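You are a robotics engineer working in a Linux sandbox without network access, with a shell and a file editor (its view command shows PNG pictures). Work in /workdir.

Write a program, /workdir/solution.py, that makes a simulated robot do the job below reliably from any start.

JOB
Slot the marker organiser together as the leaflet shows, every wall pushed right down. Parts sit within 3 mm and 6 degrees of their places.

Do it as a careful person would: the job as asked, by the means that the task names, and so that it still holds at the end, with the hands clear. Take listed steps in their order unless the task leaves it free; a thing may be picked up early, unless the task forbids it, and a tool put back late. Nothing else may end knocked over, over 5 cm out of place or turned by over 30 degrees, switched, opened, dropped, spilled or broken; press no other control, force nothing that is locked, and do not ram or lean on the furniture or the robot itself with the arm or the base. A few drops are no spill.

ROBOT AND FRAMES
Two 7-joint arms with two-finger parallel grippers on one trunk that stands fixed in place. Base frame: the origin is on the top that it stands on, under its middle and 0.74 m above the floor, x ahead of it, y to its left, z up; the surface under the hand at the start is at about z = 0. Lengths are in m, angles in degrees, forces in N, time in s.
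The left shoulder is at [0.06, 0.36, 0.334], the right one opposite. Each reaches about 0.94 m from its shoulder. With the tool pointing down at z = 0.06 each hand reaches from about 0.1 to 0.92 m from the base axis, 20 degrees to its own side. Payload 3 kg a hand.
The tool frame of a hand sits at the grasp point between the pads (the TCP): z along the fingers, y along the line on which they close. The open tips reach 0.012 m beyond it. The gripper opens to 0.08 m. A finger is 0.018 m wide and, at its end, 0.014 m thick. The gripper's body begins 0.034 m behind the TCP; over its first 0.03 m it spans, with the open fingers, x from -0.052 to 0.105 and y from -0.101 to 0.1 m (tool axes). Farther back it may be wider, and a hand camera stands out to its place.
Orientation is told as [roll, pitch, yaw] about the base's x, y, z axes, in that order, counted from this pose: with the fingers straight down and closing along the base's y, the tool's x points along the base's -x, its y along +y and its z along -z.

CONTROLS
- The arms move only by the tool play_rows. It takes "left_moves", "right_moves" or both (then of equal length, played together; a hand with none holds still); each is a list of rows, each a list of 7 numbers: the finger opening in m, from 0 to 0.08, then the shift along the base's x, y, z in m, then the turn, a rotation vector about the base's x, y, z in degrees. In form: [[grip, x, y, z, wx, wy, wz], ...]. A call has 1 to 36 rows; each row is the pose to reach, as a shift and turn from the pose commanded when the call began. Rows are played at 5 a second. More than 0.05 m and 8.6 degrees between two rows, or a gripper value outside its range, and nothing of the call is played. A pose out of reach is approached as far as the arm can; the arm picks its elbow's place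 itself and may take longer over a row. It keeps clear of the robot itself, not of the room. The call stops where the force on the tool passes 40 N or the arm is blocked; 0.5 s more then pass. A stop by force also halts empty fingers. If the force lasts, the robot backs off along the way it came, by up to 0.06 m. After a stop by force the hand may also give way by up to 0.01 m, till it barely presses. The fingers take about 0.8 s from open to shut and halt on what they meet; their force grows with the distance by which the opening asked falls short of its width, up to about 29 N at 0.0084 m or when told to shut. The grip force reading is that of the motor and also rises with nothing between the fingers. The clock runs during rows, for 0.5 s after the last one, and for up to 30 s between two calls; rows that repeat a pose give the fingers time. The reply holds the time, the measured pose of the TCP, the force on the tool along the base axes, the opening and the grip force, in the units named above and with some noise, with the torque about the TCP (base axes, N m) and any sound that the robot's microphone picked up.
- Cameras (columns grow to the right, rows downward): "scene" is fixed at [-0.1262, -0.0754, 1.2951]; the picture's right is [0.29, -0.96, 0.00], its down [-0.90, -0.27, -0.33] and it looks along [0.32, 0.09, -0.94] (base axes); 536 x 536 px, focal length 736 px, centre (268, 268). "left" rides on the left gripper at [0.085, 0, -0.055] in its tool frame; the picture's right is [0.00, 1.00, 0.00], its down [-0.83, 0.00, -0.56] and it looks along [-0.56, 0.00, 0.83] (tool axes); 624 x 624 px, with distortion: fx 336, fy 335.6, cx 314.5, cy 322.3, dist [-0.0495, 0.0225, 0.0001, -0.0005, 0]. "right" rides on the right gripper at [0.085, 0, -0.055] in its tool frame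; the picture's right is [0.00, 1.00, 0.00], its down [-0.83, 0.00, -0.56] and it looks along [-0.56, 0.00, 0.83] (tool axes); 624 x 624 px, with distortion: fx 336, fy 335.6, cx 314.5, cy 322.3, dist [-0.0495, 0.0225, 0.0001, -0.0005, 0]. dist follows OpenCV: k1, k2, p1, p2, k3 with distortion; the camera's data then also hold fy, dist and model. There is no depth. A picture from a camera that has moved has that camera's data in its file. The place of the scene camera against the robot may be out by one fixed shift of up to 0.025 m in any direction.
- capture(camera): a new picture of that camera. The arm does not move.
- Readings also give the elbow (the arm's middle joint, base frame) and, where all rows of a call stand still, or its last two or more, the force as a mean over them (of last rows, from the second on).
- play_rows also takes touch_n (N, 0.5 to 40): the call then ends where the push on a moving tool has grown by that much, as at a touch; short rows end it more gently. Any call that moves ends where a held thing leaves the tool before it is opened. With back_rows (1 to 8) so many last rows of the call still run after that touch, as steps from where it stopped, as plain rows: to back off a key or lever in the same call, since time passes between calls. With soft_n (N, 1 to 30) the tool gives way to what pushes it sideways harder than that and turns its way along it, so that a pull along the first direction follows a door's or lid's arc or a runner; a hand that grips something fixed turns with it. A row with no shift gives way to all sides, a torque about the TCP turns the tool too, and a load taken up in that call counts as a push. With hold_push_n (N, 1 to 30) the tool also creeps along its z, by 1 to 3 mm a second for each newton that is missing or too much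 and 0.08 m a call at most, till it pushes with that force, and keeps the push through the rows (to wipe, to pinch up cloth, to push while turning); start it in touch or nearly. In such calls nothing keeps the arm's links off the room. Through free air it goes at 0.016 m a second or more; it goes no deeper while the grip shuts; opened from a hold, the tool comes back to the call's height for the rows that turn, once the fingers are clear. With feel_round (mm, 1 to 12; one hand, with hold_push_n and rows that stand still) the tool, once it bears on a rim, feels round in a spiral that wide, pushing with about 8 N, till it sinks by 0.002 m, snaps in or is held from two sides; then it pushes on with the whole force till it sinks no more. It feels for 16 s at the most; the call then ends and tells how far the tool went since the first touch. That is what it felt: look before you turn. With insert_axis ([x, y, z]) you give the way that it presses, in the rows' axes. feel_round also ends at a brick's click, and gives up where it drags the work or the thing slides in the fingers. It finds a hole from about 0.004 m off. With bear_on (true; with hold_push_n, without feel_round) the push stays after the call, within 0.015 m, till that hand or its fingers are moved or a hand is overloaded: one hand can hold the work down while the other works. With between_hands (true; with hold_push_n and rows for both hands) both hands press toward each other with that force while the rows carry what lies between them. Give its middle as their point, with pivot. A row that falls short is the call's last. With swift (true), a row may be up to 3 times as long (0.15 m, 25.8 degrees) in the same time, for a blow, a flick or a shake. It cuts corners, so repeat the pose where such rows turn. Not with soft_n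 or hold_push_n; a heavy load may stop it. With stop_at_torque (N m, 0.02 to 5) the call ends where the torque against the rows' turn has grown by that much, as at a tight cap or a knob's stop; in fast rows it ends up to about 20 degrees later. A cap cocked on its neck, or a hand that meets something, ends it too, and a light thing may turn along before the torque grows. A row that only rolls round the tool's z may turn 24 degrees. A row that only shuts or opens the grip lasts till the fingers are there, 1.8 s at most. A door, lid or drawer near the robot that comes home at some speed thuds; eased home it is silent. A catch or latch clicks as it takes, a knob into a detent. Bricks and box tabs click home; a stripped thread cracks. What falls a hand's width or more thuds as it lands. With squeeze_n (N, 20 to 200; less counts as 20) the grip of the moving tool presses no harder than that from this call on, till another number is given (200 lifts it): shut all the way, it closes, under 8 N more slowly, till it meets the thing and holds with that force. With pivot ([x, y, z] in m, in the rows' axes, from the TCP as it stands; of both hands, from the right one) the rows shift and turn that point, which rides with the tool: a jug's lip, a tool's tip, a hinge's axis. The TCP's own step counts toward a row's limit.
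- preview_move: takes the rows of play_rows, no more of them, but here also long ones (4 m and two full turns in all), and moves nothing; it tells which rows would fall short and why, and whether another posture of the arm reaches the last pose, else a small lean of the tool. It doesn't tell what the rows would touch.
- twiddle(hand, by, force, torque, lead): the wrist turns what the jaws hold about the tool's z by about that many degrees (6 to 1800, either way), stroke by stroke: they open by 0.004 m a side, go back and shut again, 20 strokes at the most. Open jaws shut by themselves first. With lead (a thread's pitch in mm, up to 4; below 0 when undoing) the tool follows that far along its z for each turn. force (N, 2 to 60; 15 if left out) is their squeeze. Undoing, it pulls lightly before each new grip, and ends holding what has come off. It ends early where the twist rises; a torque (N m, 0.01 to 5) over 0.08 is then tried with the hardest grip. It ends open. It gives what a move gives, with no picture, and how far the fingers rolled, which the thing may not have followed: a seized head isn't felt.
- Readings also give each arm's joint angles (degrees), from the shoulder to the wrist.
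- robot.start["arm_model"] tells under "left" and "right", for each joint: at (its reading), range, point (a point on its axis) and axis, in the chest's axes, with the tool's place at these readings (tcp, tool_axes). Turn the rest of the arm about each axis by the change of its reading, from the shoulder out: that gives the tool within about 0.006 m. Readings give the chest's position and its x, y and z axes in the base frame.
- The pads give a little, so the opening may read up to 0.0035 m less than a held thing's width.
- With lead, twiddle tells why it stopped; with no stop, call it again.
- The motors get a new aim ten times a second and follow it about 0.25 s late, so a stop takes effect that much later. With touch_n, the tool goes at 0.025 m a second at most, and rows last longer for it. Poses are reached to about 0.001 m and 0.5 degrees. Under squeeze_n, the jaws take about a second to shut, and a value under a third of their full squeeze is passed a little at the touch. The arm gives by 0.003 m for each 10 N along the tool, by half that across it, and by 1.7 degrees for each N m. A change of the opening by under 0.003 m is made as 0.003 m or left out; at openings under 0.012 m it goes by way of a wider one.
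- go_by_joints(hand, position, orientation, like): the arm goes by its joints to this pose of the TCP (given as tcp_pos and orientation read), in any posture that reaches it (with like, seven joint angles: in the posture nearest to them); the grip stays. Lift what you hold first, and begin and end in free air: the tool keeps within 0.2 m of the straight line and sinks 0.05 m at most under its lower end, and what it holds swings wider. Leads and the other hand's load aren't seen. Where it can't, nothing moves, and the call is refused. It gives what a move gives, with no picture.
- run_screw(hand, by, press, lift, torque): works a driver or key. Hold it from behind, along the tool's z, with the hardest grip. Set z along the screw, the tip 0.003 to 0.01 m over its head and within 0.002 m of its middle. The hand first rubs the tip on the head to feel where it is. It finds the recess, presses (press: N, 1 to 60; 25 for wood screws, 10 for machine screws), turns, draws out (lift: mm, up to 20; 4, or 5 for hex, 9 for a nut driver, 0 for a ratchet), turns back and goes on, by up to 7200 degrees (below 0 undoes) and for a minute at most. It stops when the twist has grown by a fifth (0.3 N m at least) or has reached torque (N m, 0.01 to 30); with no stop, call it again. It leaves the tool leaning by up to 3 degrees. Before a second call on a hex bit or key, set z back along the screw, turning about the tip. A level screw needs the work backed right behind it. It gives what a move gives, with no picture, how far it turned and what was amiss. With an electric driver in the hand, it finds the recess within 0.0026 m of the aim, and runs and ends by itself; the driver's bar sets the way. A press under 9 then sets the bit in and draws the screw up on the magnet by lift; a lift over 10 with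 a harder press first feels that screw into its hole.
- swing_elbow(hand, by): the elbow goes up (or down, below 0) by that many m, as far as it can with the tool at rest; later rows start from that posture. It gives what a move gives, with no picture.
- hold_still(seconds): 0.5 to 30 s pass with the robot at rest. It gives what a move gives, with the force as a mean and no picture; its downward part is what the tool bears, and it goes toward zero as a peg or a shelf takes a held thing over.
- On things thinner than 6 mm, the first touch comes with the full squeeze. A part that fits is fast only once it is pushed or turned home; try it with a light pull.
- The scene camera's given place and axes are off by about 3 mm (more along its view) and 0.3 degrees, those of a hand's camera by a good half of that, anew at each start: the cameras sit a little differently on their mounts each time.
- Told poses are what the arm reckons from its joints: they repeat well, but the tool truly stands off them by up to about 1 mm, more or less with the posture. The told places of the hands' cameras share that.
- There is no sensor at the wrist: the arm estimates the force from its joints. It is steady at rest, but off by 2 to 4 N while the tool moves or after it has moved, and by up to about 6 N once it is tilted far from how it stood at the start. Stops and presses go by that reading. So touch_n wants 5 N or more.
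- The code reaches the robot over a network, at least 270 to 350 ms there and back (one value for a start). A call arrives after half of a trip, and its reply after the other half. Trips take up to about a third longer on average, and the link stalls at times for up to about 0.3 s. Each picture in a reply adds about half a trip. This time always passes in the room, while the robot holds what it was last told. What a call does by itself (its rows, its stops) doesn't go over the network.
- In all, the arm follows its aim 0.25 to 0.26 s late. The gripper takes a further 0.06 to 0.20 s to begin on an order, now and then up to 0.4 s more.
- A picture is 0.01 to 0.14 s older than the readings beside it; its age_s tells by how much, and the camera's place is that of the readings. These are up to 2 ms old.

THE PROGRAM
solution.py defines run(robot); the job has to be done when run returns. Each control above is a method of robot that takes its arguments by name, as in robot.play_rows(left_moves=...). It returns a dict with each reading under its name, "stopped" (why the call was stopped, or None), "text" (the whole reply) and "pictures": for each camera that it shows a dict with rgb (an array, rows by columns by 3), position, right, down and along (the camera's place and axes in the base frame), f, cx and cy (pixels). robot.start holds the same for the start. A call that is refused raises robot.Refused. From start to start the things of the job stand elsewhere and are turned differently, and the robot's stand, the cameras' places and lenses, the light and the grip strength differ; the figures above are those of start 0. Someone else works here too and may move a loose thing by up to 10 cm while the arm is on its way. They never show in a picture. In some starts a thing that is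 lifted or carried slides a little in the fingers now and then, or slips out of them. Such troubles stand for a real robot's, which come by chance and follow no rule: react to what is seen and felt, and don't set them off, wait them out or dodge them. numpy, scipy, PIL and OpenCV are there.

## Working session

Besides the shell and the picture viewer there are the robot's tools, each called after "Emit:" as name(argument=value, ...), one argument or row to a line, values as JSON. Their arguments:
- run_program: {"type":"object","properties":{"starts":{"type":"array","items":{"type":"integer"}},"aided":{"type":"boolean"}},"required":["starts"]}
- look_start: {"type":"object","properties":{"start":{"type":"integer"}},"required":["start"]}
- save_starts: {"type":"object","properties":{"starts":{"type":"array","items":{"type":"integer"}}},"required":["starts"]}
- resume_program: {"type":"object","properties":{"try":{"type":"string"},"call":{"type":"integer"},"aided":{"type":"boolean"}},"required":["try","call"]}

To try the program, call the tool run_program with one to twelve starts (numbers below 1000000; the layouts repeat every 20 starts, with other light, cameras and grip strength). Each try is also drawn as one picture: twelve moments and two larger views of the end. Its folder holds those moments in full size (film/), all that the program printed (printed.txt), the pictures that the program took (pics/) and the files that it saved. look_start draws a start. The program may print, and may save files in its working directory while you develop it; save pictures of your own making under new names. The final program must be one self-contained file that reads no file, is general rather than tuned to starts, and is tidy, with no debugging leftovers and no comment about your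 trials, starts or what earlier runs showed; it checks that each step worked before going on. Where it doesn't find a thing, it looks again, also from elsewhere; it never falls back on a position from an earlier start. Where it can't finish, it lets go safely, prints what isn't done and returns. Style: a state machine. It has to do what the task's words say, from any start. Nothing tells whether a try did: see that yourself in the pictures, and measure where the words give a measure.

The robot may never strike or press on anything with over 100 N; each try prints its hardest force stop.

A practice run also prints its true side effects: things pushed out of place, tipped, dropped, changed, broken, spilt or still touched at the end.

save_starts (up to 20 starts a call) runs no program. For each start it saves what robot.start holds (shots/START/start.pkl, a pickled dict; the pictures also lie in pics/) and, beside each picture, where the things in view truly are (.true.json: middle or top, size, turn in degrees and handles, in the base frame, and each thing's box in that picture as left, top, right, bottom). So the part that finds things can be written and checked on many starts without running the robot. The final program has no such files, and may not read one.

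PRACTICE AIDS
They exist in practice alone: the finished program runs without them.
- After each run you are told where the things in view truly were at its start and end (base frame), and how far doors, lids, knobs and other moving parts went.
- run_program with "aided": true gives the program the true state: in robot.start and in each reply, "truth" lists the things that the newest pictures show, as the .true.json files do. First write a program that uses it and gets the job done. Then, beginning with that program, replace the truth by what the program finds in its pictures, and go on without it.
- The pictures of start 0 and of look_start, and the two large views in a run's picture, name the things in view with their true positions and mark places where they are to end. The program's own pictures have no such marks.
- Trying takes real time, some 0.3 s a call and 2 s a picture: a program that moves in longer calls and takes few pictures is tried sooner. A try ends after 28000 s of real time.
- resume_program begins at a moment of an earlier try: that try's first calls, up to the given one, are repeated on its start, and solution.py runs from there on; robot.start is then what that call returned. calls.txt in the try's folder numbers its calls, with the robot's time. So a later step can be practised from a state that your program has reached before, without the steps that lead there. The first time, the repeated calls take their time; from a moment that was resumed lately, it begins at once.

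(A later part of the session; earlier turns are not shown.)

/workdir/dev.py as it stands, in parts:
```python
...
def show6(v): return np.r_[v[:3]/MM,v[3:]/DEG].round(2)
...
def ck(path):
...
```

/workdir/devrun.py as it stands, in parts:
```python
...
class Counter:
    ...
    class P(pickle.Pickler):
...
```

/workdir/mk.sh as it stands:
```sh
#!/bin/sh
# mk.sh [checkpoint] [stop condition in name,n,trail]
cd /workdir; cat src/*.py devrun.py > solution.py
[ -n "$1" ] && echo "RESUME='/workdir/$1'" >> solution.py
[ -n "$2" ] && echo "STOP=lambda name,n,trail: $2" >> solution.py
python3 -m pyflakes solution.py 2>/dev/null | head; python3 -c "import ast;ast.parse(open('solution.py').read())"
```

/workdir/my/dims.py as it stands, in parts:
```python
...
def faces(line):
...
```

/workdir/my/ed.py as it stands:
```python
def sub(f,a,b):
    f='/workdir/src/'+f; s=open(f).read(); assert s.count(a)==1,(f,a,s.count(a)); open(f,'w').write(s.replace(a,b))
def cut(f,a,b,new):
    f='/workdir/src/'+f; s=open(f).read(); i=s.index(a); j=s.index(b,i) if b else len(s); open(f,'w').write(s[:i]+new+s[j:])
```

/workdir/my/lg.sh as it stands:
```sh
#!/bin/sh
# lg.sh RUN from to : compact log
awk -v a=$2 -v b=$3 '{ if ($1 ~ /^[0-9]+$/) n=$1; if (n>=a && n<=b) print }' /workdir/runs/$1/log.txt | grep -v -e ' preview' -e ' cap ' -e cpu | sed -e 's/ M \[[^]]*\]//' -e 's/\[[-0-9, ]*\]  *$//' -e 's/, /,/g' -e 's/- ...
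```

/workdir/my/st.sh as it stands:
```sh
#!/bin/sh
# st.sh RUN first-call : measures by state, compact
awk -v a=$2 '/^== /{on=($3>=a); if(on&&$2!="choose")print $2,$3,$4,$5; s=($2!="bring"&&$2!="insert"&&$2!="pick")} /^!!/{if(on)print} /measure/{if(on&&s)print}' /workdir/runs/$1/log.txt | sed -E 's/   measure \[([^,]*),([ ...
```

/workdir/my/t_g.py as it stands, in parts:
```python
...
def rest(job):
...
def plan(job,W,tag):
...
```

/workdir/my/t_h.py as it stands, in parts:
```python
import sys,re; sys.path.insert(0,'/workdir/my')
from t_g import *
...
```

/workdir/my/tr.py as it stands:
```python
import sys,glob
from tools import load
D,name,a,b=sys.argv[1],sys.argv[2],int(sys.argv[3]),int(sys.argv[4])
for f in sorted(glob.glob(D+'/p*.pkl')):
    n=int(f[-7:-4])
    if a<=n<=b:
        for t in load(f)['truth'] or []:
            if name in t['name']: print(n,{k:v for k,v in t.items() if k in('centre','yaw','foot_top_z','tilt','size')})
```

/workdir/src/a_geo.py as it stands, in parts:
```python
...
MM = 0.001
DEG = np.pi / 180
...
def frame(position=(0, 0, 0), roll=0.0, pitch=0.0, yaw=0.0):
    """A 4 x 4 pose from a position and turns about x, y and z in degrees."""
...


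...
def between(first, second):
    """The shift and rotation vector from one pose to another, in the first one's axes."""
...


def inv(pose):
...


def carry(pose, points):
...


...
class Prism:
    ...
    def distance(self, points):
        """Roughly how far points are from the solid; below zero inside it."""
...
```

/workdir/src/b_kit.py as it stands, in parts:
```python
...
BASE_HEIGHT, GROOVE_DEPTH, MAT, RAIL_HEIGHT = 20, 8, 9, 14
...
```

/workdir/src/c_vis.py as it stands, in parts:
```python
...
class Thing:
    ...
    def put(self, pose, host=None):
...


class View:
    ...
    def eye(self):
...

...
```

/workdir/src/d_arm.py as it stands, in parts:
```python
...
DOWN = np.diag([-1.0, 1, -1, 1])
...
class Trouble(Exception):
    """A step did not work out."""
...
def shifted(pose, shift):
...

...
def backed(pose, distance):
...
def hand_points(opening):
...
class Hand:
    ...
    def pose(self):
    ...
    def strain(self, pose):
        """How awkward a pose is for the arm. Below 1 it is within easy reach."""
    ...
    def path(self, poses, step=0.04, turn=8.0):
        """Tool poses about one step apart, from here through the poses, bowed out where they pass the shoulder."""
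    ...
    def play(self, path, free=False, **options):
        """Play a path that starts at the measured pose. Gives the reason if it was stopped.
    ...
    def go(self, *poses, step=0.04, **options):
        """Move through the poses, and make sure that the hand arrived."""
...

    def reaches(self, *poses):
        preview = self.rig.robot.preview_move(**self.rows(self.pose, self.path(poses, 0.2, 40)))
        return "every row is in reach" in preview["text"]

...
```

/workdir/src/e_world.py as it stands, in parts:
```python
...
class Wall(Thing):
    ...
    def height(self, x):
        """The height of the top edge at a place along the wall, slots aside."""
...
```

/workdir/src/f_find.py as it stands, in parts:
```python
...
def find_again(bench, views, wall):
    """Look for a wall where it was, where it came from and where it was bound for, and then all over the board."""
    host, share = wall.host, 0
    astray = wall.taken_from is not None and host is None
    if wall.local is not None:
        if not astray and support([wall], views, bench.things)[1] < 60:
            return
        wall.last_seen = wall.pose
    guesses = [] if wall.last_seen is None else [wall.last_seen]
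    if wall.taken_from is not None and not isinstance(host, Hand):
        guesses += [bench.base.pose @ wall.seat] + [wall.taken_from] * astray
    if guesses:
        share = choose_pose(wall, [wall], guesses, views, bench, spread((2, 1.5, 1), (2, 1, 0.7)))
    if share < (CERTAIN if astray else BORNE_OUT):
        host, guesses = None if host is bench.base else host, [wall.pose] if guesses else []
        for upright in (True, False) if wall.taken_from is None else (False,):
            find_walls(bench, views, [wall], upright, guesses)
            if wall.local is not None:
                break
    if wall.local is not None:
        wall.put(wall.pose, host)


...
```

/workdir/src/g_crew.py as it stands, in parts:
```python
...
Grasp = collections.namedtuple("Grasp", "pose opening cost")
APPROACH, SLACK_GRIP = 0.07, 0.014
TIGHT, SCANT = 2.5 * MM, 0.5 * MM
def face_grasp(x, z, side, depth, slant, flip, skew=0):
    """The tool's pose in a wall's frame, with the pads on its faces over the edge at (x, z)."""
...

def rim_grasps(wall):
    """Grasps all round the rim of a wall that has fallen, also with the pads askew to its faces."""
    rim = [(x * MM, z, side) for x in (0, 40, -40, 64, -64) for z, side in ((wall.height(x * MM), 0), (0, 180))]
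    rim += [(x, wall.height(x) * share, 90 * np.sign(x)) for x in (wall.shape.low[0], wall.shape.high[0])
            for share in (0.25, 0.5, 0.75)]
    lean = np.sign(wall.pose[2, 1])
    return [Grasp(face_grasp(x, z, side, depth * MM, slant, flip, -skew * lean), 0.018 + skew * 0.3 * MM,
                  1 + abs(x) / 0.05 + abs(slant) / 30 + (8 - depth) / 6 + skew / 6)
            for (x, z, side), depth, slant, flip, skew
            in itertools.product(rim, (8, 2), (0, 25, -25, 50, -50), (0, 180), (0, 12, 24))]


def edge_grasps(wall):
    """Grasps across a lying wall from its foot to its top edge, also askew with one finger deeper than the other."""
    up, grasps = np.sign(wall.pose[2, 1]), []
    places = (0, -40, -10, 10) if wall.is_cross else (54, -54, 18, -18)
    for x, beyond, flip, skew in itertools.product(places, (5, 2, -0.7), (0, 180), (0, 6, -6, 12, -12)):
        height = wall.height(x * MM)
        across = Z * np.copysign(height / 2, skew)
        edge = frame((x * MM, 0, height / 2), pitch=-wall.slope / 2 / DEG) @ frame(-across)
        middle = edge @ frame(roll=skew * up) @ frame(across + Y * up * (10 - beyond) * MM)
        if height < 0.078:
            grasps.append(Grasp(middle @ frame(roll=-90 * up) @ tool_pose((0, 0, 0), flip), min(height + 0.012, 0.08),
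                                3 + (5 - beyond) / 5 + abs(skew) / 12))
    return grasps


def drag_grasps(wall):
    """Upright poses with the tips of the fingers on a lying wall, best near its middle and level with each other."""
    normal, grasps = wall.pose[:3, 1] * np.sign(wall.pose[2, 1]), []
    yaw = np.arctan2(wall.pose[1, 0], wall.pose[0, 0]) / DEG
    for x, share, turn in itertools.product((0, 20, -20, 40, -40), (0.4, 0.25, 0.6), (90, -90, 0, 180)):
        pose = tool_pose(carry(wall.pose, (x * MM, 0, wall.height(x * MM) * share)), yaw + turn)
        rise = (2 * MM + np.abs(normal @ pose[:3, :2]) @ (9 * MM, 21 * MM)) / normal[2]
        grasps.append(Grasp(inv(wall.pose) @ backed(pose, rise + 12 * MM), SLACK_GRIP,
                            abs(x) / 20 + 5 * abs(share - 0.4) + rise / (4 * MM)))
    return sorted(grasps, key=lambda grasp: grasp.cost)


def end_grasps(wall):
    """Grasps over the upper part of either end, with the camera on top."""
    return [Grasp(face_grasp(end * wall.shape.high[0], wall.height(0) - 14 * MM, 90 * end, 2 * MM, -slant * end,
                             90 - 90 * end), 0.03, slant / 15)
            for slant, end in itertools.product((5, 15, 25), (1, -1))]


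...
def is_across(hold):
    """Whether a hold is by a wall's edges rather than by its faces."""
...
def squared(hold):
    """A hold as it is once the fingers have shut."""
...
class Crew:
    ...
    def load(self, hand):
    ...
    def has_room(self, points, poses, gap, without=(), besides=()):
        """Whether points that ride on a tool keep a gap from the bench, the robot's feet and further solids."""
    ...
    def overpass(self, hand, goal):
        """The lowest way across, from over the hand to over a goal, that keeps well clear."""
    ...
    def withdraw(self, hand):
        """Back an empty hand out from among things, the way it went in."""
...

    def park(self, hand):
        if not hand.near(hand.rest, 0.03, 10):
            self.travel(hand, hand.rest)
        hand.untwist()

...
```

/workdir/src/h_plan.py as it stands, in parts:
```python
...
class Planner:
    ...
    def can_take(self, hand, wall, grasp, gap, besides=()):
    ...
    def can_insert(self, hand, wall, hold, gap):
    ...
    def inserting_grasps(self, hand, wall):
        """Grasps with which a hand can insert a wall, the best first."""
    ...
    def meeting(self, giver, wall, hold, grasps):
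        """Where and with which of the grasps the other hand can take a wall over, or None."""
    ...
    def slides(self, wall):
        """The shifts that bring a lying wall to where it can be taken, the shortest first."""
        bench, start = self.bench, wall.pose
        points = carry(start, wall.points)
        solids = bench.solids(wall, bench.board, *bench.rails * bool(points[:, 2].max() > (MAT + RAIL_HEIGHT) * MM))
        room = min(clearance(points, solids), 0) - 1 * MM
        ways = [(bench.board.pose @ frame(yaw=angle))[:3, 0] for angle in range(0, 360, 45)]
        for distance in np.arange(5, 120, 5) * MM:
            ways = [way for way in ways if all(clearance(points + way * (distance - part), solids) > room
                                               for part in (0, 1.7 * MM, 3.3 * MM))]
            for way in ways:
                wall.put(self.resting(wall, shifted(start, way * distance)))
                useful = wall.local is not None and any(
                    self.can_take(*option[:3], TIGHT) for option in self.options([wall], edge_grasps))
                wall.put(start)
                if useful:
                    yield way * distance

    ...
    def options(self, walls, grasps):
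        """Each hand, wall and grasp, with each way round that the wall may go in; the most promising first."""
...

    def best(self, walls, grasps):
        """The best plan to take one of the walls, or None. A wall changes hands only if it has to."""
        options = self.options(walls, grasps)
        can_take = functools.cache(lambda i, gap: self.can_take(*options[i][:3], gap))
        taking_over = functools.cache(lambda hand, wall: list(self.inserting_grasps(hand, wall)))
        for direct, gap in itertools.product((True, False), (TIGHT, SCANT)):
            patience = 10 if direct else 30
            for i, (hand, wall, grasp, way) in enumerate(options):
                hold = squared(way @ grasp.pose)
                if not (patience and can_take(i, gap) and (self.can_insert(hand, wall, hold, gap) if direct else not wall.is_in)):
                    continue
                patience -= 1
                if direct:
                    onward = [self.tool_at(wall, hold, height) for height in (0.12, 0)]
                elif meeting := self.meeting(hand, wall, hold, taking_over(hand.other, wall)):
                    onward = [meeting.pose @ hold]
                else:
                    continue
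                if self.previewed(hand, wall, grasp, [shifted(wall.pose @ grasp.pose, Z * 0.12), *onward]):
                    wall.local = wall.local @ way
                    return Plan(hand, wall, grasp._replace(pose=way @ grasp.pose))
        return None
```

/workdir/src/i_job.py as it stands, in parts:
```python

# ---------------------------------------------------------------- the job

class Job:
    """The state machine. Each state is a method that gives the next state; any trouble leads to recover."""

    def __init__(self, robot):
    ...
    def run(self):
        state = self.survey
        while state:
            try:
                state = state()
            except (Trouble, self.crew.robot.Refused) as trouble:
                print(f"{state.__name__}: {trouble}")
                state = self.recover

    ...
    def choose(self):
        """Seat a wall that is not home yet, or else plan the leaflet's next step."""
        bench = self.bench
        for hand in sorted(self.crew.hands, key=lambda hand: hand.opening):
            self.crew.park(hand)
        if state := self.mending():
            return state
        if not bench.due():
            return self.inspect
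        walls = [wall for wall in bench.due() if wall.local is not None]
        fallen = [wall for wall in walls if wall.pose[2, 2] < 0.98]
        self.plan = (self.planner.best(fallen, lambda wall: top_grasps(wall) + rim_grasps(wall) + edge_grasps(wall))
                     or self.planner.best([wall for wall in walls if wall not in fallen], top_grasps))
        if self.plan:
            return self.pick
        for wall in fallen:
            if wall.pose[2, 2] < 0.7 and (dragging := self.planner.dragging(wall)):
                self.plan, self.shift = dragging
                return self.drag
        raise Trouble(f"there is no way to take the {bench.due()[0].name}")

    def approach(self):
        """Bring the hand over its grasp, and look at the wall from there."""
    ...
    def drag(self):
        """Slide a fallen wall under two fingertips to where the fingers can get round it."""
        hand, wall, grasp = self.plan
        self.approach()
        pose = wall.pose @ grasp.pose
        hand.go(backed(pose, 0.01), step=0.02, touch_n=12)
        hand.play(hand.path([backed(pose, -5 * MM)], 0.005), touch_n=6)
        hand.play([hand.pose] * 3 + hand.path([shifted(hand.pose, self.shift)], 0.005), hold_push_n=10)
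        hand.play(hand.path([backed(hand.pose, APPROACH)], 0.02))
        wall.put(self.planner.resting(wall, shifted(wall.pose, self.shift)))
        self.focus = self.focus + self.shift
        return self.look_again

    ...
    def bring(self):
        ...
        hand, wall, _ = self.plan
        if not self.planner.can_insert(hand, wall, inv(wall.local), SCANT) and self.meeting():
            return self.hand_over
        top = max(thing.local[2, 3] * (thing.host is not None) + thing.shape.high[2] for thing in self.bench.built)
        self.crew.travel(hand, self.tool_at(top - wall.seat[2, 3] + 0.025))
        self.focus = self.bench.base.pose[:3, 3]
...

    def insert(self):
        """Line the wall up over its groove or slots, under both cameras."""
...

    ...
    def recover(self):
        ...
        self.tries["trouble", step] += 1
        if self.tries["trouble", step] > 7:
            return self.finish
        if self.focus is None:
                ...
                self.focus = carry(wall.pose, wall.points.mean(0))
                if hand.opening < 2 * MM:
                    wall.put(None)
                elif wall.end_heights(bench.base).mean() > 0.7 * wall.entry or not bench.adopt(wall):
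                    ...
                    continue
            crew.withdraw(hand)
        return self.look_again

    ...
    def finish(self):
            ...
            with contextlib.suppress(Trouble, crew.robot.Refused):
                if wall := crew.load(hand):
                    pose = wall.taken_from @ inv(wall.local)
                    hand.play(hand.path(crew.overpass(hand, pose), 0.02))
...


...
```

```bash
cd /workdir && cat > my/t_i.py <<'E'
import sys,re; sys.path.insert(0,'/workdir/my')
from t_g import *
def fall(W,tilt,way,dz=14,slide=0):
    p=W.pose; n=p[:3,1]; s=np.sign(n@way)
    return shifted(p,Z*(dz+2)*MM+np.array(way)*slide*MM)@frame(roll=-s*tilt)
job=ck('runs/038_start41/ck_062_pick.ck'); W=job.plan.wall; rest(job); P=job.planner; W.put(fall(W,60,X)); lean=np.sign(W.pose[2,1])
for skew in (12,24,36,45):
    ok=[]
    for x,depth,slant,flip in itertools.product((0,54,-54,78,-78),(8,4,0,-3),(0,20,-20,35,-35,50,-50,65,-65),(0,180)):
        g=Grasp(face_grasp(x*MM,W.height(0),0,depth*MM,slant,flip,-skew*lean),0.018+skew*0.3*MM,0)
        for h in job.crew.hands:
            if (W.pose@g.pose)[2,2]<-0.3 and P.can_take(h,W,g,SCANT): ok.append((h.side[0],x,depth,slant,flip))
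    print(skew,len(ok),ok[::max(1,len(ok)//8)])
E
python3 my/t_i.py
```

```text
12 0 []
24 36 [('l', 78, 8, 50, 0), ('l', 78, 4, 50, 0), ('l', 78, 0, 35, 0), ('l', 78, 0, 65, 0), ('l', 78, -3, 50, 0), ('r', -78, 8, -50, 0), ('l', -78, 4, -50, 180), ('r', -78, 0, -50, 0), ('l', -78, -3, -35, 180)]
36 56 [('r', -54, 0, -65, 0), ('l', 78, 8, 35, 180), ('l', 78, 0, 35, 0), ('l', 78, -3, 50, 180), ('r', -78, 8, -50, 180), ('l', -78, 4, -50, 180), ('r', -78, 0, -50, 0), ('l', -78, -3, -35, 180)]
45 39 [('r', -54, 4, -50, 0), ('r', -54, 0, -65, 0), ('l', -54, -3, -65, 180), ('l', -78, 8, -35, 180), ('l', -78, 8, -65, 180), ('r', -78, 4, -50, 0), ('r', -78, 4, -65, 180), ('l', -78, 0, -50, 180), ('r', -78, -3, -35, 0), ('r', -78, -3, -65, 0)]
```

```bash
cd /workdir && python3 - <<'E'
import sys
sys.path.insert(0,'/workdir/my')
from ed import *
cut('g_crew.py','def rim_grasps(','def edge_grasps(','''def rim_grasps(wall):
    """Grasps all round the rim of a wall that has fallen, also with the pads askew to its faces."""
    end, lean = wall.shape.high[0], np.sign(wall.pose[2, 1])
    rim = [(x, z, side) for x in (0, 0.045, -0.045, end - 0.007, 0.007 - end) for z, side in ((wall.height(x), 0), (0, 180))]
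    rim += [(x, wall.height(x) * share, 90 * np.sign(x)) for x in (end, -end) for share in (0.25, 0.5, 0.75)]
    return [Grasp(face_grasp(x, z, side, depth * MM, slant, flip, -skew * lean), 0.018 + skew * 0.3 * MM,
                  1 + abs(x) / 0.05 + abs(slant) / 30 + (8 - depth) / 6 + (skew / 12) ** 2)
            for (x, z, side), depth, slant, flip, skew
            in itertools.product(rim, (8, 2), (0, 25, -25, 50, -50), (0, 180), (0, 12, 24, 34))]


''')
cut('g_crew.py','def drag_grasps(','def end_grasps(','''def drag_grasps(wall):
    """Poses with the tips of the fingers on a lying wall, best upright, near its middle and level with each other."""
    normal, grasps = wall.pose[:3, 1] * np.sign(wall.pose[2, 1]), []
    yaw = np.arctan2(wall.pose[1, 0], wall.pose[0, 0]) / DEG
    for x, share, turn, slant in itertools.product((0, 20, -20, 45, -45), (0.4, 0.25, 0.6), (90, -90, 0, 180), (0, 20, -20)):
        pose = frame(carry(wall.pose, (x * MM, 0, wall.height(x * MM) * share)), pitch=slant, yaw=yaw + turn) @ DOWN
        tips = normal @ pose[:3, :3]
        rise = (2 * MM + np.abs(tips[:2]) @ (9 * MM, 21 * MM)) / -tips[2]
        grasps.append(Grasp(inv(wall.pose) @ backed(pose, rise + 12 * MM), SLACK_GRIP,
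                            abs(x) / 20 + 5 * abs(share - 0.4) + abs(slant) / 20 + rise / (4 * MM)))
    return sorted(grasps, key=lambda grasp: grasp.cost)


''')
E
(python3 my/t_h.py 038_start24 038_start41 > my/o1.txt 2>&1 &) ; python3 my/t_h.py 037_start28 036_start12 2>&1 | tail -20; sleep 25; cat my/o1.txt
```

```text
037_start28 blue0 52 [-1. -0.] GRASP right face 0.022 4.6 4
037_start28 blue0 60 [1. 0.] GRASP left face 0.025 8.2 22
037_start28 orange2 112 [-1. -0.] DRAG right [30.  0.  0.] 5.7 then ('right', 4.1) 21
037_start28 orange2 90 [1. 0.] GRASP right edge 0.075 4.1 13
037_start28 cross4 68 [0. 1.] NONE 14
037_start28 cross4 33 [-0. -1.] GRASP right face 0.028 9.9 6
037_start28 cross8 90 [0. 1.] GRASP left edge 0.075 3.0 9
037_start28 cross8 105 [-0. -1.] GRASP left edge 0.061 3.6 12
036_start12 blue0 52 [-1. -0.] GRASP right face 0.028 11.4 5
036_start12 blue0 60 [1. 0.] GRASP left face 0.028 13.4 17
036_start12 orange2 112 [-1. -0.] DRAG right [55.  0.  0.] 2.2 then ('right', 4.1) 24
036_start12 orange2 90 [1. 0.] GRASP right edge 0.075 3.0 11
036_start12 cross4 33 [0. 1.] GRASP right face 0.028 10.0 7
036_start12 cross4 33 [-0. -1.] GRASP right face 0.022 3.9 2
036_start12 cross8 90 [0. 1.] GRASP left edge 0.075 3.0 11
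036_start12 cross8 105 [-0. -1.] GRASP left edge 0.071 3.5 9
038_start24 blue0 52 [-1. -0.] GRASP right face 0.022 4.6 4
038_start24 blue0 60 [1. 0.] GRASP left face 0.028 13.4 18
038_start24 orange2 112 [-1. -0.] DRAG right [30.  0.  0.] 1.5 then ('right', 3.0) 22
038_start24 orange2 90 [1. 0.] GRASP right edge 0.075 3.0 13
038_start24 cross4 33 [0. 1.] GRASP right face 0.028 9.9 6
038_start24 cross4 33 [-0. -1.] GRASP right face 0.028 9.9 5
038_start24 cross8 68 [0. 1.] DRAG right [ -0. -75.   0.] 1.6 then ('left', 3.5) 31
038_start24 cross8 90 [-0. -1.] DRAG right [-11. -11.   0.] 0.5 then None 48
038_start41 blue0 52 [-1. -0.] GRASP right face 0.022 3.0 3
038_start41 blue0 60 [1. 0.] GRASP left face 0.028 13.4 20
```

```bash
cd /workdir && cat > my/t_i.py <<'E'
import sys,re; sys.path.insert(0,'/workdir/my')
from t_g import *
def fall(W,tilt,way,dz=14,slide=0):
    p=W.pose; n=p[:3,1]; s=np.sign(n@way)
    return shifted(p,Z*(dz+2)*MM+np.array(way)*slide*MM)@frame(roll=-s*tilt)
job=ck('runs/038_start24/ck_795_pick.ck'); W=job.plan.wall; rest(job); P=job.planner; W.put(fall(W,90,-Y)); print(W.pose.round(3))
o=P.options([W],edge_grasps); ok=[x for x in o if P.can_take(*x[:3],SCANT)]; print(len(o),len(ok))
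for h in job.crew.hands:
    ig=list(P.inserting_grasps(h.other,W)); print(h.side,'other has',len(ig),sum(x[0] is h for x in ok))
    for x in [x for x in ok if x[0] is h][:40:5]:
        print('  ',show6(between(np.eye(4),x[2].pose@DOWN)),P.meeting(h,W,squared(x[2].pose),ig) is not None)
E
python3 my/t_i.py
```

```text
[[ 1.   -0.   -0.    0.32]
 [-0.    0.   -1.   -0.09]
 [ 0.    1.    0.    0.02]
 [ 0.    0.    0.    1.  ]]
240 0
left other has 175 0
right other has 177 0
```

```bash
cd /workdir && python3 - <<'E'
import sys
sys.path.insert(0,'/workdir/my')
from ed import *
sub('h_plan.py','''                useful = wall.local is not None and any(
                    self.can_take(*option[:3], TIGHT) for option in self.options([wall], edge_grasps))
''','''                useful = wall.local is not None and self.best([wall], edge_grasps, [TIGHT])
''')
sub('h_plan.py','def best(self, walls, grasps):','def best(self, walls, grasps, gaps=(TIGHT, SCANT)):')
sub('h_plan.py','itertools.product((True, False), (TIGHT, SCANT))','itertools.product((True, False), gaps)')
E
cat > my/t_i.py <<'E'
import sys,re; sys.path.insert(0,'/workdir/my')
from t_g import *
def fall(W,tilt,way,dz=14,slide=0):
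    p=W.pose; n=p[:3,1]; s=np.sign(n@way)
    return shifted(p,Z*(dz+2)*MM+np.array(way)*slide*MM)@frame(roll=-s*tilt)
job=ck('runs/038_start24/ck_795_pick.ck'); W=job.plan.wall; rest(job); P=job.planner; st=fall(W,90,-Y)
for sh in ((-11,-11,0),(0,-30,0)):
  W.put(shifted(st,np.array(sh)*MM))
  o=P.options([W],edge_grasps); ok=[x for x in o if P.can_take(*x[:3],TIGHT)]; print(sh,len(o),len(ok))
  for h in job.crew.hands:
    ig=list(P.inserting_grasps(h.other,W))
    for x in [x for x in ok if x[0] is h][:40:8]:
        print('  ',h.side,show6(between(np.eye(4),x[2].pose@DOWN)),P.meeting(h,W,squared(x[2].pose),ig) is not None)
W.put(st); plan(job,W,'x')
E
python3 my/t_i.py; python3 my/t_g.py
```

```text
(-11, -11, 0) 240 4
   left [  9.89   4.5   33.73 -83.8   -7.68  -6.91] False
(0, -30, 0) 240 74
   left [-10.     5.    29.66 -89.78  -7.41  -7.41] True
   left [ 10.     8.    33.08 -89.78  -7.41  -7.41] False
   left [ 10.11   4.5   32.43 -95.76  -7.11  -7.9 ] False
   left [ 10.11   4.5   32.43  -9.53 128.36 115.58] False
   left [ -9.84   7.54  28.72 -95.76  -7.11  -7.9 ] True
   right [ 10.     5.    33.08 -89.78  -7.41  -7.41] False
   right [  0.     8.    31.37 -89.78  -7.41  -7.41] False
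   right [  0.11   4.68  30.72 -95.76  -7.11  -7.9 ] True
   right [ 10.15   7.18  32.15  -9.53 128.36 115.58] False
x DRAG right [ -0. -15.   0.] 0.5 then ('left', 4.6) 63
red DRAG left [-53.  53.   0.] 1.0 then ('left', 4.6) 71
0 NONE 6
1 DRAG left [-28. -28.   0.] 2.7 then ('left', 4.1) 24
4 GRASP left face 0.028 9.0 4
```

```bash
cd /workdir && ./mk.sh runs/038_start41/ck_141_choose.ck "trail.count('[')-trail.count('DROP')>=2 or n>420" && echo "DROP=0.7" >> solution.py
```

```text
(no output)
```

Emit:
resume_program(
  try="038_start41",
  call=141,
  aided=true,
)

```text
start 41: the program ran to its end; ended at 460 s after 58 calls; force stops 0; side effects: none; picture: runs/039_start41/film.png
truly, at the start (base frame, m): yellow long wall middle [0.311, 0.172, 0.034], turned -90.0 degrees; orange long wall middle [0.187, 0.172, 0.041], turned -90.0 degrees; red long wall middle [0.373, 0.172, 0.048], turned -90.0 degrees; blue long wall middle [0.249, 0.172, 0.055], turned -90.0 degrees; sloping cross wall middle [0.265, -0.188, 0.052], turned 0.0 degrees; sloping cross wall middle [0.265, -0.228, 0.052], turned -180.0 degrees; sloping cross wall middle [0.265, -0.268, 0.052], turned 0.0 degrees; sloping cross wall middle [0.265, -0.308, 0.052], turned 0.0 degrees; sloping cross wall middle [0.265, -0.348, 0.052], turned -180.0 degrees; organiser leaflet middle [0.584, -0.016, 0.133], turned -91.0 degrees; organiser work board middle [0.305, -0.05, 0.012], turned -90.0 degrees; grooved organiser base middle [0.265, -0.05, 0.019], turned -90.0 degrees
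truly, at the end (base frame, m): yellow long wall middle [0.309, 0.173, 0.034], turned -90.0 degrees; orange long wall middle [0.185, 0.172, 0.041], turned -90.0 degrees; red long wall middle [0.383, 0.2, 0.025], turned -92.0 degrees; blue long wall middle [0.316, -0.057, 0.066], turned -92.0 degrees; sloping cross wall middle [0.264, -0.187, 0.052], turned 0.0 degrees; sloping cross wall middle [0.264, -0.227, 0.052], turned -180.0 degrees; sloping cross wall middle [0.265, -0.267, 0.052], turned 0.0 degrees; sloping cross wall middle [0.265, -0.307, 0.052], turned 0.0 degrees; sloping cross wall middle [0.265, -0.347, 0.052], turned -180.0 degrees; organiser work board middle [0.304, -0.049, 0.012], turned -90.0 degrees; grooved organiser base middle [0.261, -0.054, 0.019], turned -92.0 degrees; organiser leaflet middle [0.587, -0.018, 0.133], turned -91.0 degrees
 drag look_again Lr hand_over [189 hand_over: stopped in row 4 (left hand): the held thing left the tool; the comman] recover look_again [199 bring: stopped in row 7 (left hand): the arm was blocked; the commanded pose ]
```

```bash
cd /workdir; sh my/lg.sh 039_start41 141 200 220 | grep -v "^1[5-7][0-9] [lr] \(swing\|go_by\|[0-9][0-9] \)" | head -60; python3 my/tr.py runs/039_start41 red 141 200 | cut -c1-130 | awk 'NR%3==1'
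```

```text
== drag 143
144 l 8 [0.4301,0.2963,0.3436] [0,-0.1,-49.5] F [-0.6,0.2,0.3] w 0.0137 
145 l 8 [0.4109,0.1722,0.1074] [-0.1,0.1,0] F [-1.3,-0.2,0.5] w 0.0137 
147 l 4 [0.4103,0.1731,0.0464] [-0.2,0.1,0] F [-1.8,0.1,-0.1] w 0.0137 
148 l 3 [0.4115,0.1725,0.0363] [-0.1,0.2,0] F [-1.4,-0.1,0.7] w 0.0137 [16,18,9,154,-16,9,40] stopped in row 3 (left hand): the force on the tool changed by as much as was asked; the commanded pose now lies on the row's 
149 l 19 [0.3603,0.2239,0.0393] [-0.2,-0.2,0] F [1.5,-3.7,10.4] w 0.0129 
150 l 4 [0.3576,0.2255,0.1058] [-0.2,0.1,0] F [-0.5,0.5,-0.6] w 0.0137 
== look_again 150
151 l 8 [0.4032,0.3237,0.3431] [-0.1,-0.1,-49.6] F [-1.7,1.4,0.2] w 0.0137 
152 l 8 [0.4497,0.42,0.5803] [0.3,-0.1,-99.8] F [-2.5,0.7,-0.7] w 0.0137 
160 l 8 [0.369,0.2009,0.2685] [3.5,6.4,-50.7] F [-2.1,0.9,1.3] w 0.0799 
161 l 7 [0.3675,0.181,0.2668] [-0.2,13.1,-90.0] F [-2.0,0.8,-0.6] w 0.0799 
163 l 7 [0.4118,0.3124,0.4375] [-0.5,5.7,-95.3] F [-1.9,0.6,-0.7] w 0.0799 
164 l 6 [0.4494,0.4205,0.5795] [-0.1,0,-99.9] F [-0.2,1.3,1.2] w 0.0799 
167 r 9 [0.3119,0.1589,0.2745] [0.1,-16.9,49.8] F [-0.3,-1.7,0.8] w 0.0795 
169 r 8 [0.3718,0.1597,0.274] [0.3,-13.1,93.3] F [0.2,-2.1,2.1] w 0.0795 
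170 r 7 [0.4226,0.1599,0.2747] [0.1,-17.1,130.2] F [0.1,-2.6,2.1] w 0.0795 
176 r 8 [0.3697,0.2472,0.2681] [-3.5,5.7,42.4] F [2.3,-0.8,-0.3] w 0.0795 
177 r 8 [0.3673,0.269,0.2655] [0.3,13.0,89.8] F [0.4,-1.4,0.5] w 0.0795 
180 r 11 [0.4501,-0.4198,0.5803] [-0.1,0.4,100.2] F [0.8,-1.3,0.5] w 0.0795 
181 r swing_elbow [0.4501,-0.4193,0.5802] [-0.1,0.4,100.2] F [0.8,-1.3,0.6] w 0.0795 
== choose 181
== pick 182 left red [-54.0,0.9,38.8,0,120.4,133.8]
183 l 8 [0.421,0.286,0.3385] [-3.1,-0.2,-95.3] F [-0.7,1.0,1.6] w 0.0799 
184 l 8 [0.3929,0.1518,0.0975] [-6.1,-0.4,-90.7] F [-0.7,1.2,0.5] w 0.0799 
186 l 3 [0.3873,0.1507,0.0561] [-6.2,0.1,-89.8] F [-1.1,1.7,-1.1] w 0.0799 
187 l 4 [0.3855,0.1517,0.0273] [-6.1,0.1,-90.2] F [0,0.6,1.1] w 0.0799 [31,18,2,153,10,14,-67] stopped in row 4 (left hand): the force on the tool changed by as much as was asked; the commanded pose now lies on the row's
188 l 1 [0.3847,0.1511,0.0272] [-6.5,0.1,-90.1] F [-2.1,1.2,0.6] w 0.0755 
== bring 188
== hand_over 188
189 l 11 [0.3721,0.1322,0.0845] [-5.2,-4.4,-100.8] F [0,0.7,0.8] w 0.0022 [28,7,8,156,15,21,-80] stopped in row 4 (left hand): the held thing left the tool; the commanded pose is now the measured one 
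!! stopped in row 4 (left hand): the held thing left the tool; the commanded pose is now the measured one
== recover 189
== look_again 189
191 r 7 [0.4012,-0.2539,0.4135] [2.4,-8.6,116.4] F [0.5,-1.6,1.7] w 0.0795 
192 r 6 [0.3607,-0.1165,0.2737] [0.1,-17.0,129.9] F [0.7,-0.4,1.9] w 0.0795 
194 r 7 [0.4046,-0.269,0.428] [2.1,-8.2,114.9] F [-0.3,-0.5,-0.1] w 0.0795 
195 r swing_elbow [0.4047,-0.2686,0.4276] [2.2,-8.1,115.0] F [-0.4,-0.4,0.1] w 0.0795 
196 r 7 [0.4499,-0.4203,0.5809] [-0.1,0.1,100.0] F [-1.0,1.3,-0.8] w 0.0795 
197 r swing_elbow [0.4499,-0.4199,0.5808] [-0.1,0.1,100.0] F [-1.1,1.3,-0.8] w 0.0795 
== bring 197
198 l 11 [0.3451,-0.0394,0.0809] [-38.8,19.4,-64.5] F [-0.2,0.7,-0.6] w 0.0 
199 l 11 [0.329,-0.1364,0.0807] [-48.1,47.1,-55.7] F [-0.1,0.5,-0.5] w 0.0 [37,51,13,88,34,89,0] stopped in row 7 (left hand): the arm was blocked; the commanded pose is now the measured one 
!! stopped in row 7 (left hand): the arm was blocked; the commanded pose is now the measured one
146 {'centre': [0.417, 0.172, 0.019], 'size': [0.17, 0.004, 0.077], 'yaw': -90.0, 'tilt': 102, 'foot_top_z': [0.009, 0.029]}
162 {'centre': [0.383, 0.205, 0.025], 'size': [0.17, 0.004, 0.077], 'yaw': -90.0, 'tilt': 90, 'foot_top_z': [0.023, 0.027]}
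175 {'centre': [0.383, 0.205, 0.025], 'size': [0.17, 0.004, 0.077], 'yaw': -90.0, 'tilt': 90, 'foot_top_z': [0.023, 0.027]}
190 {'centre': [0.383, 0.2, 0.025], 'size': [0.17, 0.004, 0.077], 'yaw': -92.0, 'tilt': 90, 'foot_top_z': [0.023, 0.027]}
```

View /workdir/runs/039_start41/film.png

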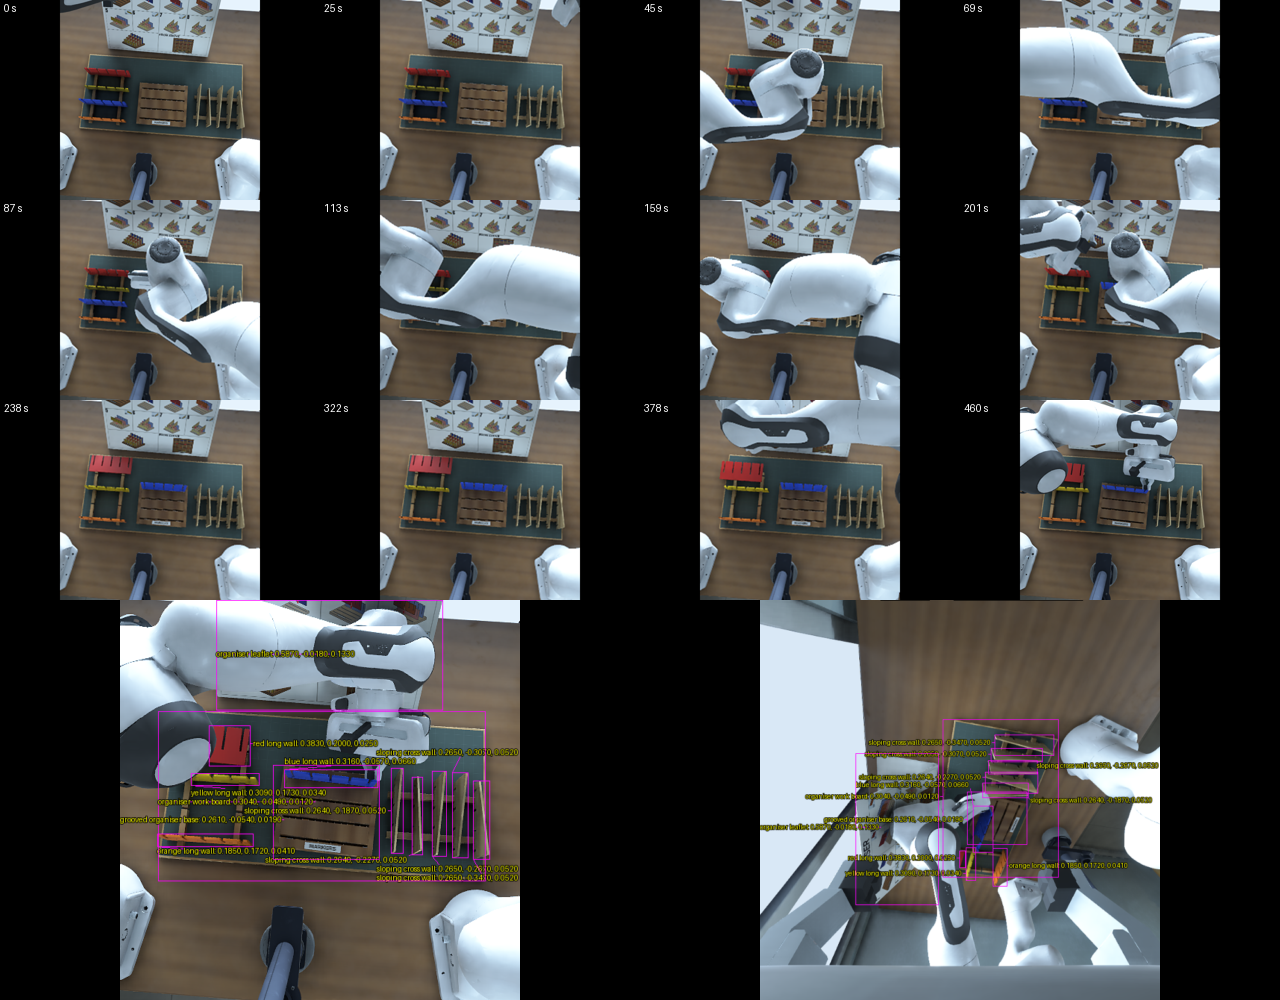

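```bash
cd /workdir && python3 - <<'E'
import sys
sys.path.insert(0,'/workdir/my')
from ed import *
sub('d_arm.py','''    def reaches(self, *poses):''','''    def is_empty(self):
        """Whether the fingers, given time to close, have nothing between them."""
        self.rig.readings = self.rig.robot.hold_still(seconds=1.5)
        return self.opening < 2 * MM

    def reaches(self, *poses):''')
sub('g_crew.py','''    def park(self, hand):''','''    def set_down(self, hand):
        """Put a held wall back where it came from, or else on a free part of the board."""
        wall = self.load(hand)
        points = carry(wall.pose, wall.points)
        foot = np.r_[points.mean(0)[:2], points[:, 2].min() - (MAT + 3) * MM]
        options = [(wall.taken_from @ inv(wall.local), hand_points(SLACK_GRIP))]
        options += [(shifted(hand.pose, carry(self.bench.board.pose, (x, y, 0)) - foot), self.points(hand, SLACK_GRIP))
                    for x in (0, 0.09, -0.09) for y in np.linspace(-0.24, 0.24, 13)]
        for pose, riders in options:
            if hand.strain(pose) < 1 and self.has_room(riders, [pose], SCANT, [wall]):
                hand.go(*self.overpass(hand, pose), shifted(pose, Z * 0.03), step=0.02, free=True)
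                hand.play(hand.path([shifted(pose, -Z * 3 * MM)], 0.01), touch_n=6)
                wall.put(wall.pose)
                return self.withdraw(hand)
        raise Trouble(f"there is no room to set the {wall.name} down")

    def park(self, hand):''')
sub('f_find.py','''    if wall.local is not None:
        wall.put(wall.pose, host)


def take_stock''','''    if wall.local is not None:
        wall.put(wall.pose, host)
    if isinstance(host, Hand) and (wall.local is None or wall.shape.distance(inv(wall.local)[:3, 3]) > 0.015):
        wall.put(wall.last_seen, host)


def take_stock''')
cut('i_job.py','''        if not self.planner.can_insert(hand, wall, inv(wall.local), SCANT) and self.meeting():''','''        top = max(''','''        hold = inv(wall.local)
        if not self.planner.can_insert(hand, wall, hold, SCANT):
            if self.meeting():
                return self.hand_over
            if is_across(hold) or hold[2, 2] > -0.6:
                return self.put_back
''')
sub('i_job.py','''    def insert(self):''','''    def put_back(self):
        """Set down a wall that cannot be brought to its place as it is held."""
        hand, wall, _ = self.plan
        self.crew.set_down(hand)
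        self.focus = wall.pose[:3, 3]
        raise Trouble(f"the {wall.name} has to be taken anew")

    def insert(self):''')
sub('i_job.py','''                if hand.opening < 2 * MM:
                    wall.put(None)''','''                if hand.is_empty():
                    wall.put(wall.pose)''')
sub('i_job.py','''        if self.tries["trouble", step] > 7:
            return self.finish''','''        if self.tries["trouble", step] > 7:
            return self.finish''')
cut('i_job.py','''                if wall := crew.load(hand):
                    pose = wall.taken_from''','''                crew.withdraw(hand)
                crew.park(hand)''','''                if crew.load(hand) and not hand.is_empty():
                    crew.set_down(hand)
''')
E
sed -n '/def recover/,/def inspect/p' src/i_job.py
```

```text
    def recover(self):
        """Get the hands clear after any trouble, keeping only a wall that is still held in free air."""
        crew, bench = self.crew, self.bench
        step, self.way_back = len(bench.built) - 1, None
        self.tries["trouble", step] += 1
        if self.tries["trouble", step] > 7:
            return self.finish
        if self.focus is None:
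            return self.survey
        for hand in sorted(crew.hands, key=lambda hand: crew.load(hand) is not None):
            wall = crew.load(hand)
            if wall:
                self.focus = carry(wall.pose, wall.points.mean(0))
                if hand.is_empty():
                    wall.put(wall.pose)
                elif wall.end_heights(bench.base).mean() > 0.7 * wall.entry or not bench.adopt(wall):
                    if not crew.has_room(carry(wall.local, wall.points), [hand.pose], 0.015, [wall]):
                        hand.go(shifted(hand.pose, Z * 0.03), step=0.01)
                    continue
            crew.withdraw(hand)
        return self.look_again

    def look_again(self):
        """Look round the place of the trouble, and then all over the board, till everything is found."""
        crew, bench = self.crew, self.bench
        free = [hand for hand in crew.hands if not crew.load(hand)]
        places = [np.r_[self.focus[:2], 0.04]] + [carry(bench.board.pose, (0, y, 0.04)) for y in (0, 0.22, -0.22)]
        views, turn = [hand.look() for hand in crew.hands if hand not in free], 15 * sum(self.tries.values())
        for hand in free:
            crew.park(hand)
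        for place in places:
            for hand in free:
                side = 90 * hand.outward
                sights = [(side - 40, 55, 0.32), (side + 40, 55, 0.32)]
                if len(free) > 1:
                    sights += [(180 + turn % 40 - 20, 75, 0.3), (side, 85, 0.3)]
                views += crew.tour(hand, place, sights)
                crew.park(hand)
            if take_stock(bench, views):
                break
        while any(bench.adopt(wall) for wall in bench.due() if wall in bench.loose):
            pass
        return self.choose if len(free) > 1 else self.bring

    def inspect(self):
```

```bash
cd /workdir && python3 - <<'E'
import sys
sys.path.insert(0,'/workdir/my')
from ed import *
sub('i_job.py','''                if hand.is_empty():
                    wall.put(wall.pose)''','''                if hand.is_empty():
                    wall.put(None)''')
sub('i_job.py','''        if self.tries["trouble", step] > 7:
            return self.finish''','''        if self.tries["trouble", step] > PATIENCE + 1:
            return self.finish''')
sub('i_job.py','''            crew.withdraw(hand)
        return self.look_again''','''            crew.withdraw(hand)
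        return self.finish if self.tries["trouble", step] > PATIENCE else self.look_again''')
sub('i_job.py','''        return self.choose if len(free) > 1 else self.bring
''','''        if len(free) > 1:
            return self.choose
        self.tries["held", self.plan.wall] += 1
        return self.bring if self.tries["held", self.plan.wall] % 3 else self.put_back
''')
sub('i_job.py','''# ---------------------------------------------------------------- the job
''','''# ---------------------------------------------------------------- the job

PATIENCE = 8  # troubles with one wall before the job is given up

''')
sub('i_job.py','''            except (Trouble, self.crew.robot.Refused) as trouble:
                print(f"{state.__name__}: {trouble}")
                state = self.recover''','''            except Exception as trouble:
                print(f"{state.__name__}: {trouble}")
                state = None if state == self.finish else self.recover''')
sub('i_job.py','''        self.approach()
        pose = wall.pose @ grasp.pose
        hand.go(backed(pose, 0.01)''','''        self.tries["drag", wall] += 1
        self.approach()
        pose = wall.pose @ grasp.pose
        hand.go(backed(pose, 0.01)''')
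sub('i_job.py','''if wall.pose[2, 2] < 0.7 and (dragging''','''if wall.pose[2, 2] < 0.7 and self.tries["drag", wall] < 5 and (dragging''')
E
./mk.sh runs/038_start23/ck_429_look_again.ck "trail.count('[')-trail.count('DROP')>=3 or n>1150" && python3 - <<'E'
s=open('/workdir/solution.py').read()
print(len(s))
E
```

```text
99062
```

Emit:
resume_program(
  try="038_start23",
  call=429,
  aided=true,
)

```text
start 23: the program ran to its end; ended at 2508 s after 749 calls; force stops 0; side effects: none; picture: runs/040_start23/film.png
truly, at the start (base frame, m): yellow long wall middle [0.361, 0.172, 0.034], turned -90.0 degrees; orange long wall middle [0.237, 0.172, 0.041], turned -90.0 degrees; red long wall middle [0.423, 0.172, 0.048], turned -90.0 degrees; blue long wall middle [0.299, 0.172, 0.055], turned -90.0 degrees; sloping cross wall middle [0.315, -0.188, 0.052], turned 0.0 degrees; sloping cross wall middle [0.315, -0.228, 0.052], turned -180.0 degrees; sloping cross wall middle [0.315, -0.268, 0.052], turned 0.0 degrees; sloping cross wall middle [0.315, -0.308, 0.052], turned 0.0 degrees; sloping cross wall middle [0.315, -0.348, 0.052], turned -180.0 degrees; organiser leaflet middle [0.629, 0.07, 0.133], turned -91.0 degrees; organiser work board middle [0.355, -0.05, 0.012], turned -90.0 degrees; grooved organiser base middle [0.315, -0.05, 0.019], turned -90.0 degrees
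truly, at the end (base frame, m): yellow long wall middle [0.265, -0.055, 0.046], turned -89.0 degrees; orange long wall middle [0.305, -0.055, 0.053], turned -89.0 degrees; red long wall middle [0.345, -0.054, 0.06], turned -89.0 degrees; blue long wall middle [0.385, -0.053, 0.067], turned -89.0 degrees; sloping cross wall middle [0.292, -0.216, 0.025], turned -1.0 degrees; sloping cross wall middle [0.324, -0.018, 0.073], turned 1.0 degrees; sloping cross wall middle [0.325, -0.054, 0.073], turned 1.0 degrees; sloping cross wall middle [0.326, -0.09, 0.073], turned 1.0 degrees; sloping cross wall middle [0.323, 0.018, 0.072], turned 1.0 degrees
 look_again Rc press-Lc Lc Lb* press-Lc press-Lc Lc Lb* press-Lc Lc* press-Lc Lc [887 pick: the cross wall is not where it was] recover look_again Lc press-Rc drag [1019 drag: the cross wall is not where it was] recover look_again drag look_again drag look_again drag look_again
```

```bash
cd /workdir; sh my/st.sh 040_start23 429 260 | grep -v "^recover\|^look_again" | head -50; for n in $(grep "== drag" runs/040_start23/log.txt | awk '{print $3}'); do sh my/lg.sh 040_start23 $((n+3)) $((n+9)) 110 | grep -v swing | head -6; python3 my/tr.py runs/040_start23 cross $n $((n+6)) | grep -v "'tilt': [0-3]," | cut -c1-130 | head -1; done
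```

```text
pick 460 right cross bring 466 insert 470 enter 478 steady 485 thread 489 lap 500 let_go 514 : 315.3 -52.4 b-1.3 r-0.0 o0.3 y0.1 c13.5 
press 527 : 315.1 -52.9 b-1.5 r-0.2 o0.1 y-0.2 c14.4 : 315.2 -52.9 b-1.4 r-0.8 o-0.8 y-0.9 c-0.2 
pick 558 left cross bring 564 insert 568 enter 576 thread 583 lap 597 let_go 615 : 315.7 -53.0 b-2.4 r-0.3 o-0.4 y-0.4 c0.1 c0.0 
pick 626 left blue seat 638 straighten 638 : 315.5 -53.2 r0.4 o0.1 y-0.0 c2.3 c2.4  held [-0.0,-0.1,0.0,-0.2,-0.1,-0.0] 0.72 let_go 644 : 315.1 -53.3 b-0.5 r0.2 o0.0 y-0.1 c2.4 c2.6 
press 653 : 315.0 -53.4 b-0.4 r0.2 o0.1 y-0.3 c2.4 c2.5 : 315.0 -53.5 b-1.2 r0.4 o0.1 y-0.2 c-0.4 c2.0 
press 677 : 314.8 -53.1 b-1.2 r0.5 o0.2 y-0.0 c-0.4 c1.7 : 316.0 -53.3 b-0.3 r0.2 o0.0 y-0.2 c-0.1 c-0.4 
pick 702 left cross bring 709 insert 712 enter 720 thread 728 lap 743 let_go 756 : 315.3 -53.7 b-2.5 r-0.3 o-0.3 y-0.1 c-0.1 c17.3 c0.1 
pick 765 left blue seat 777 straighten 777 : 316.0 -53.9 r0.0 o-0.2 y-0.3 c0.3 c20.3 c1.5  held [-0.3,-0.0,0.3,-0.2,0.0,0.0] 0.73 let_go 783 : 315.7 -53.5 b-0.2 r-0.1 o-0.3 y-0.5 c0.2 c20.3 c1.7 
press 793 : 316.1 -53.7 b-0.5 r-0.2 o-0.3 y-0.5 c0.1 c20.4 c1.7 : 316.6 -54.0 b-0.9 r0.0 o-0.1 y-0.6 c-0.4 c17.7 c1.1 
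pick 816 left cross lap 824 let_go 848 : 323.3 -54.9 b-0.3 r1.4 o1.4 y1.3 c-0.2 c-0.1 c1.0 
press 859 : 323.6 -54.9 b-0.3 r1.3 o1.3 y1.0 c-0.1 c-0.4 c0.8 : 324.2 -54.7 b-0.2 r1.0 o1.1 y0.7 c-0.1 c-0.1 c-0.4 
pick 883 left cross
!! the cross wall is not where it was
pick 920 left cross bring 927 insert 931 enter 940 thread 948 lap 963 let_go 975 : 324.0 -54.8 b-0.1 r0.9 o1.0 y0.1 c-0.2 c-0.2 c-0.4 c17.9 
press 986 : 324.7 -54.9 b-0.5 r0.7 o0.8 y-0.2 c-0.3 c-0.2 c-0.7 c17.1 : 324.7 -54.6 b-0.3 r0.6 o0.4 y0.1 c-0.5 c-0.2 c-0.6 c-1.0 
drag 1015  
!! the cross wall is not where it was
drag 1053  
drag 1096  
drag 1138  
1018 l 11 [0.2941,-0.1834,0.1155] [0.1,0.1,-89.7] F [0.8,-0.5,-1.8] w 0.0136 
!! the cross wall is not where it was
== recover 1019
== look_again 1019
1020 l 11 [0.3726,0.1187,0.348] [0.2,-0.4,-94.7] F [2.0,-1.6,-1.7] w 0.0136 
1021 l 11 [0.4506,0.4203,0.5803] [0.1,0,-99.8] F [1.9,-1.6,-1.0] w 0.0136 
1056 l 11 [0.3151,-0.207,0.1068] [-0.1,20.3,-89.2] F [1.8,-0.8,0.4] w 0.0143 
1059 l 3 [0.3155,-0.1863,0.0524] [0.4,23.3,-89.1] F [2.6,-1.1,0.4] w 0.0143 
1060 l 3 [0.316,-0.1833,0.042] [-0.2,23.4,-89.3] F [3.3,-1.1,-0.2] w 0.0143 [56,46,13,94,-20,65,-10] stopped i
1061 l 10 [0.2914,-0.2072,0.0416] [0.1,22.9,-89.3] F [2.5,0.5,12.5] w 0.0143 
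1062 l 4 [0.291,-0.2321,0.1003] [0,23.2,-89.1] F [1.8,0,-1.4] w 0.0143 
== look_again 1062
1101 l 3 [0.2936,-0.209,0.0517] [0.4,20.8,-91.3] F [2.5,-1.2,-0.7] w 0.0143 
1102 l 4 [0.2931,-0.2049,0.0419] [-0.1,20.9,-91.5] F [1.8,-1.0,-0.4] w 0.0143 [64,45,6,94,-14,62,-14] stopped 
1103 l 5 [0.292,-0.2069,0.0417] [0.1,20.8,-91.4] F [4.5,3.4,14.4] w 0.0143 
1104 l 4 [0.2884,-0.2306,0.1007] [-0.1,20.9,-91.5] F [1.6,1.2,-2.3] w 0.0143 
== look_again 1104
1105 l 12 [0.3733,0.1097,0.3514] [-0.8,9.8,-96.1] F [1.4,0,-1.1] w 0.0143 
1141 l 11 [0.2924,-0.2286,0.1073] [0,19.9,-91.5] F [2.0,-0.6,1.1] w 0.0143 
1143 l 3 [0.2935,-0.2077,0.0519] [0.6,20.3,-91.3] F [1.9,-0.7,1.0] w 0.0143 
1144 l 4 [0.2935,-0.2055,0.0417] [0.6,20.2,-91.3] F [2.0,-0.2,1.1] w 0.0143 [55,46,18,94,-23,63,-8] stopped in
1145 l 5 [0.2932,-0.2057,0.0415] [0.5,20.3,-91.3] F [6.1,8.6,15.6] w 0.0136 
1146 l 4 [0.2885,-0.231,0.1013] [0.4,20.4,-91.1] F [2.5,-0.7,-1.3] w 0.0143 
== look_again 1146
```

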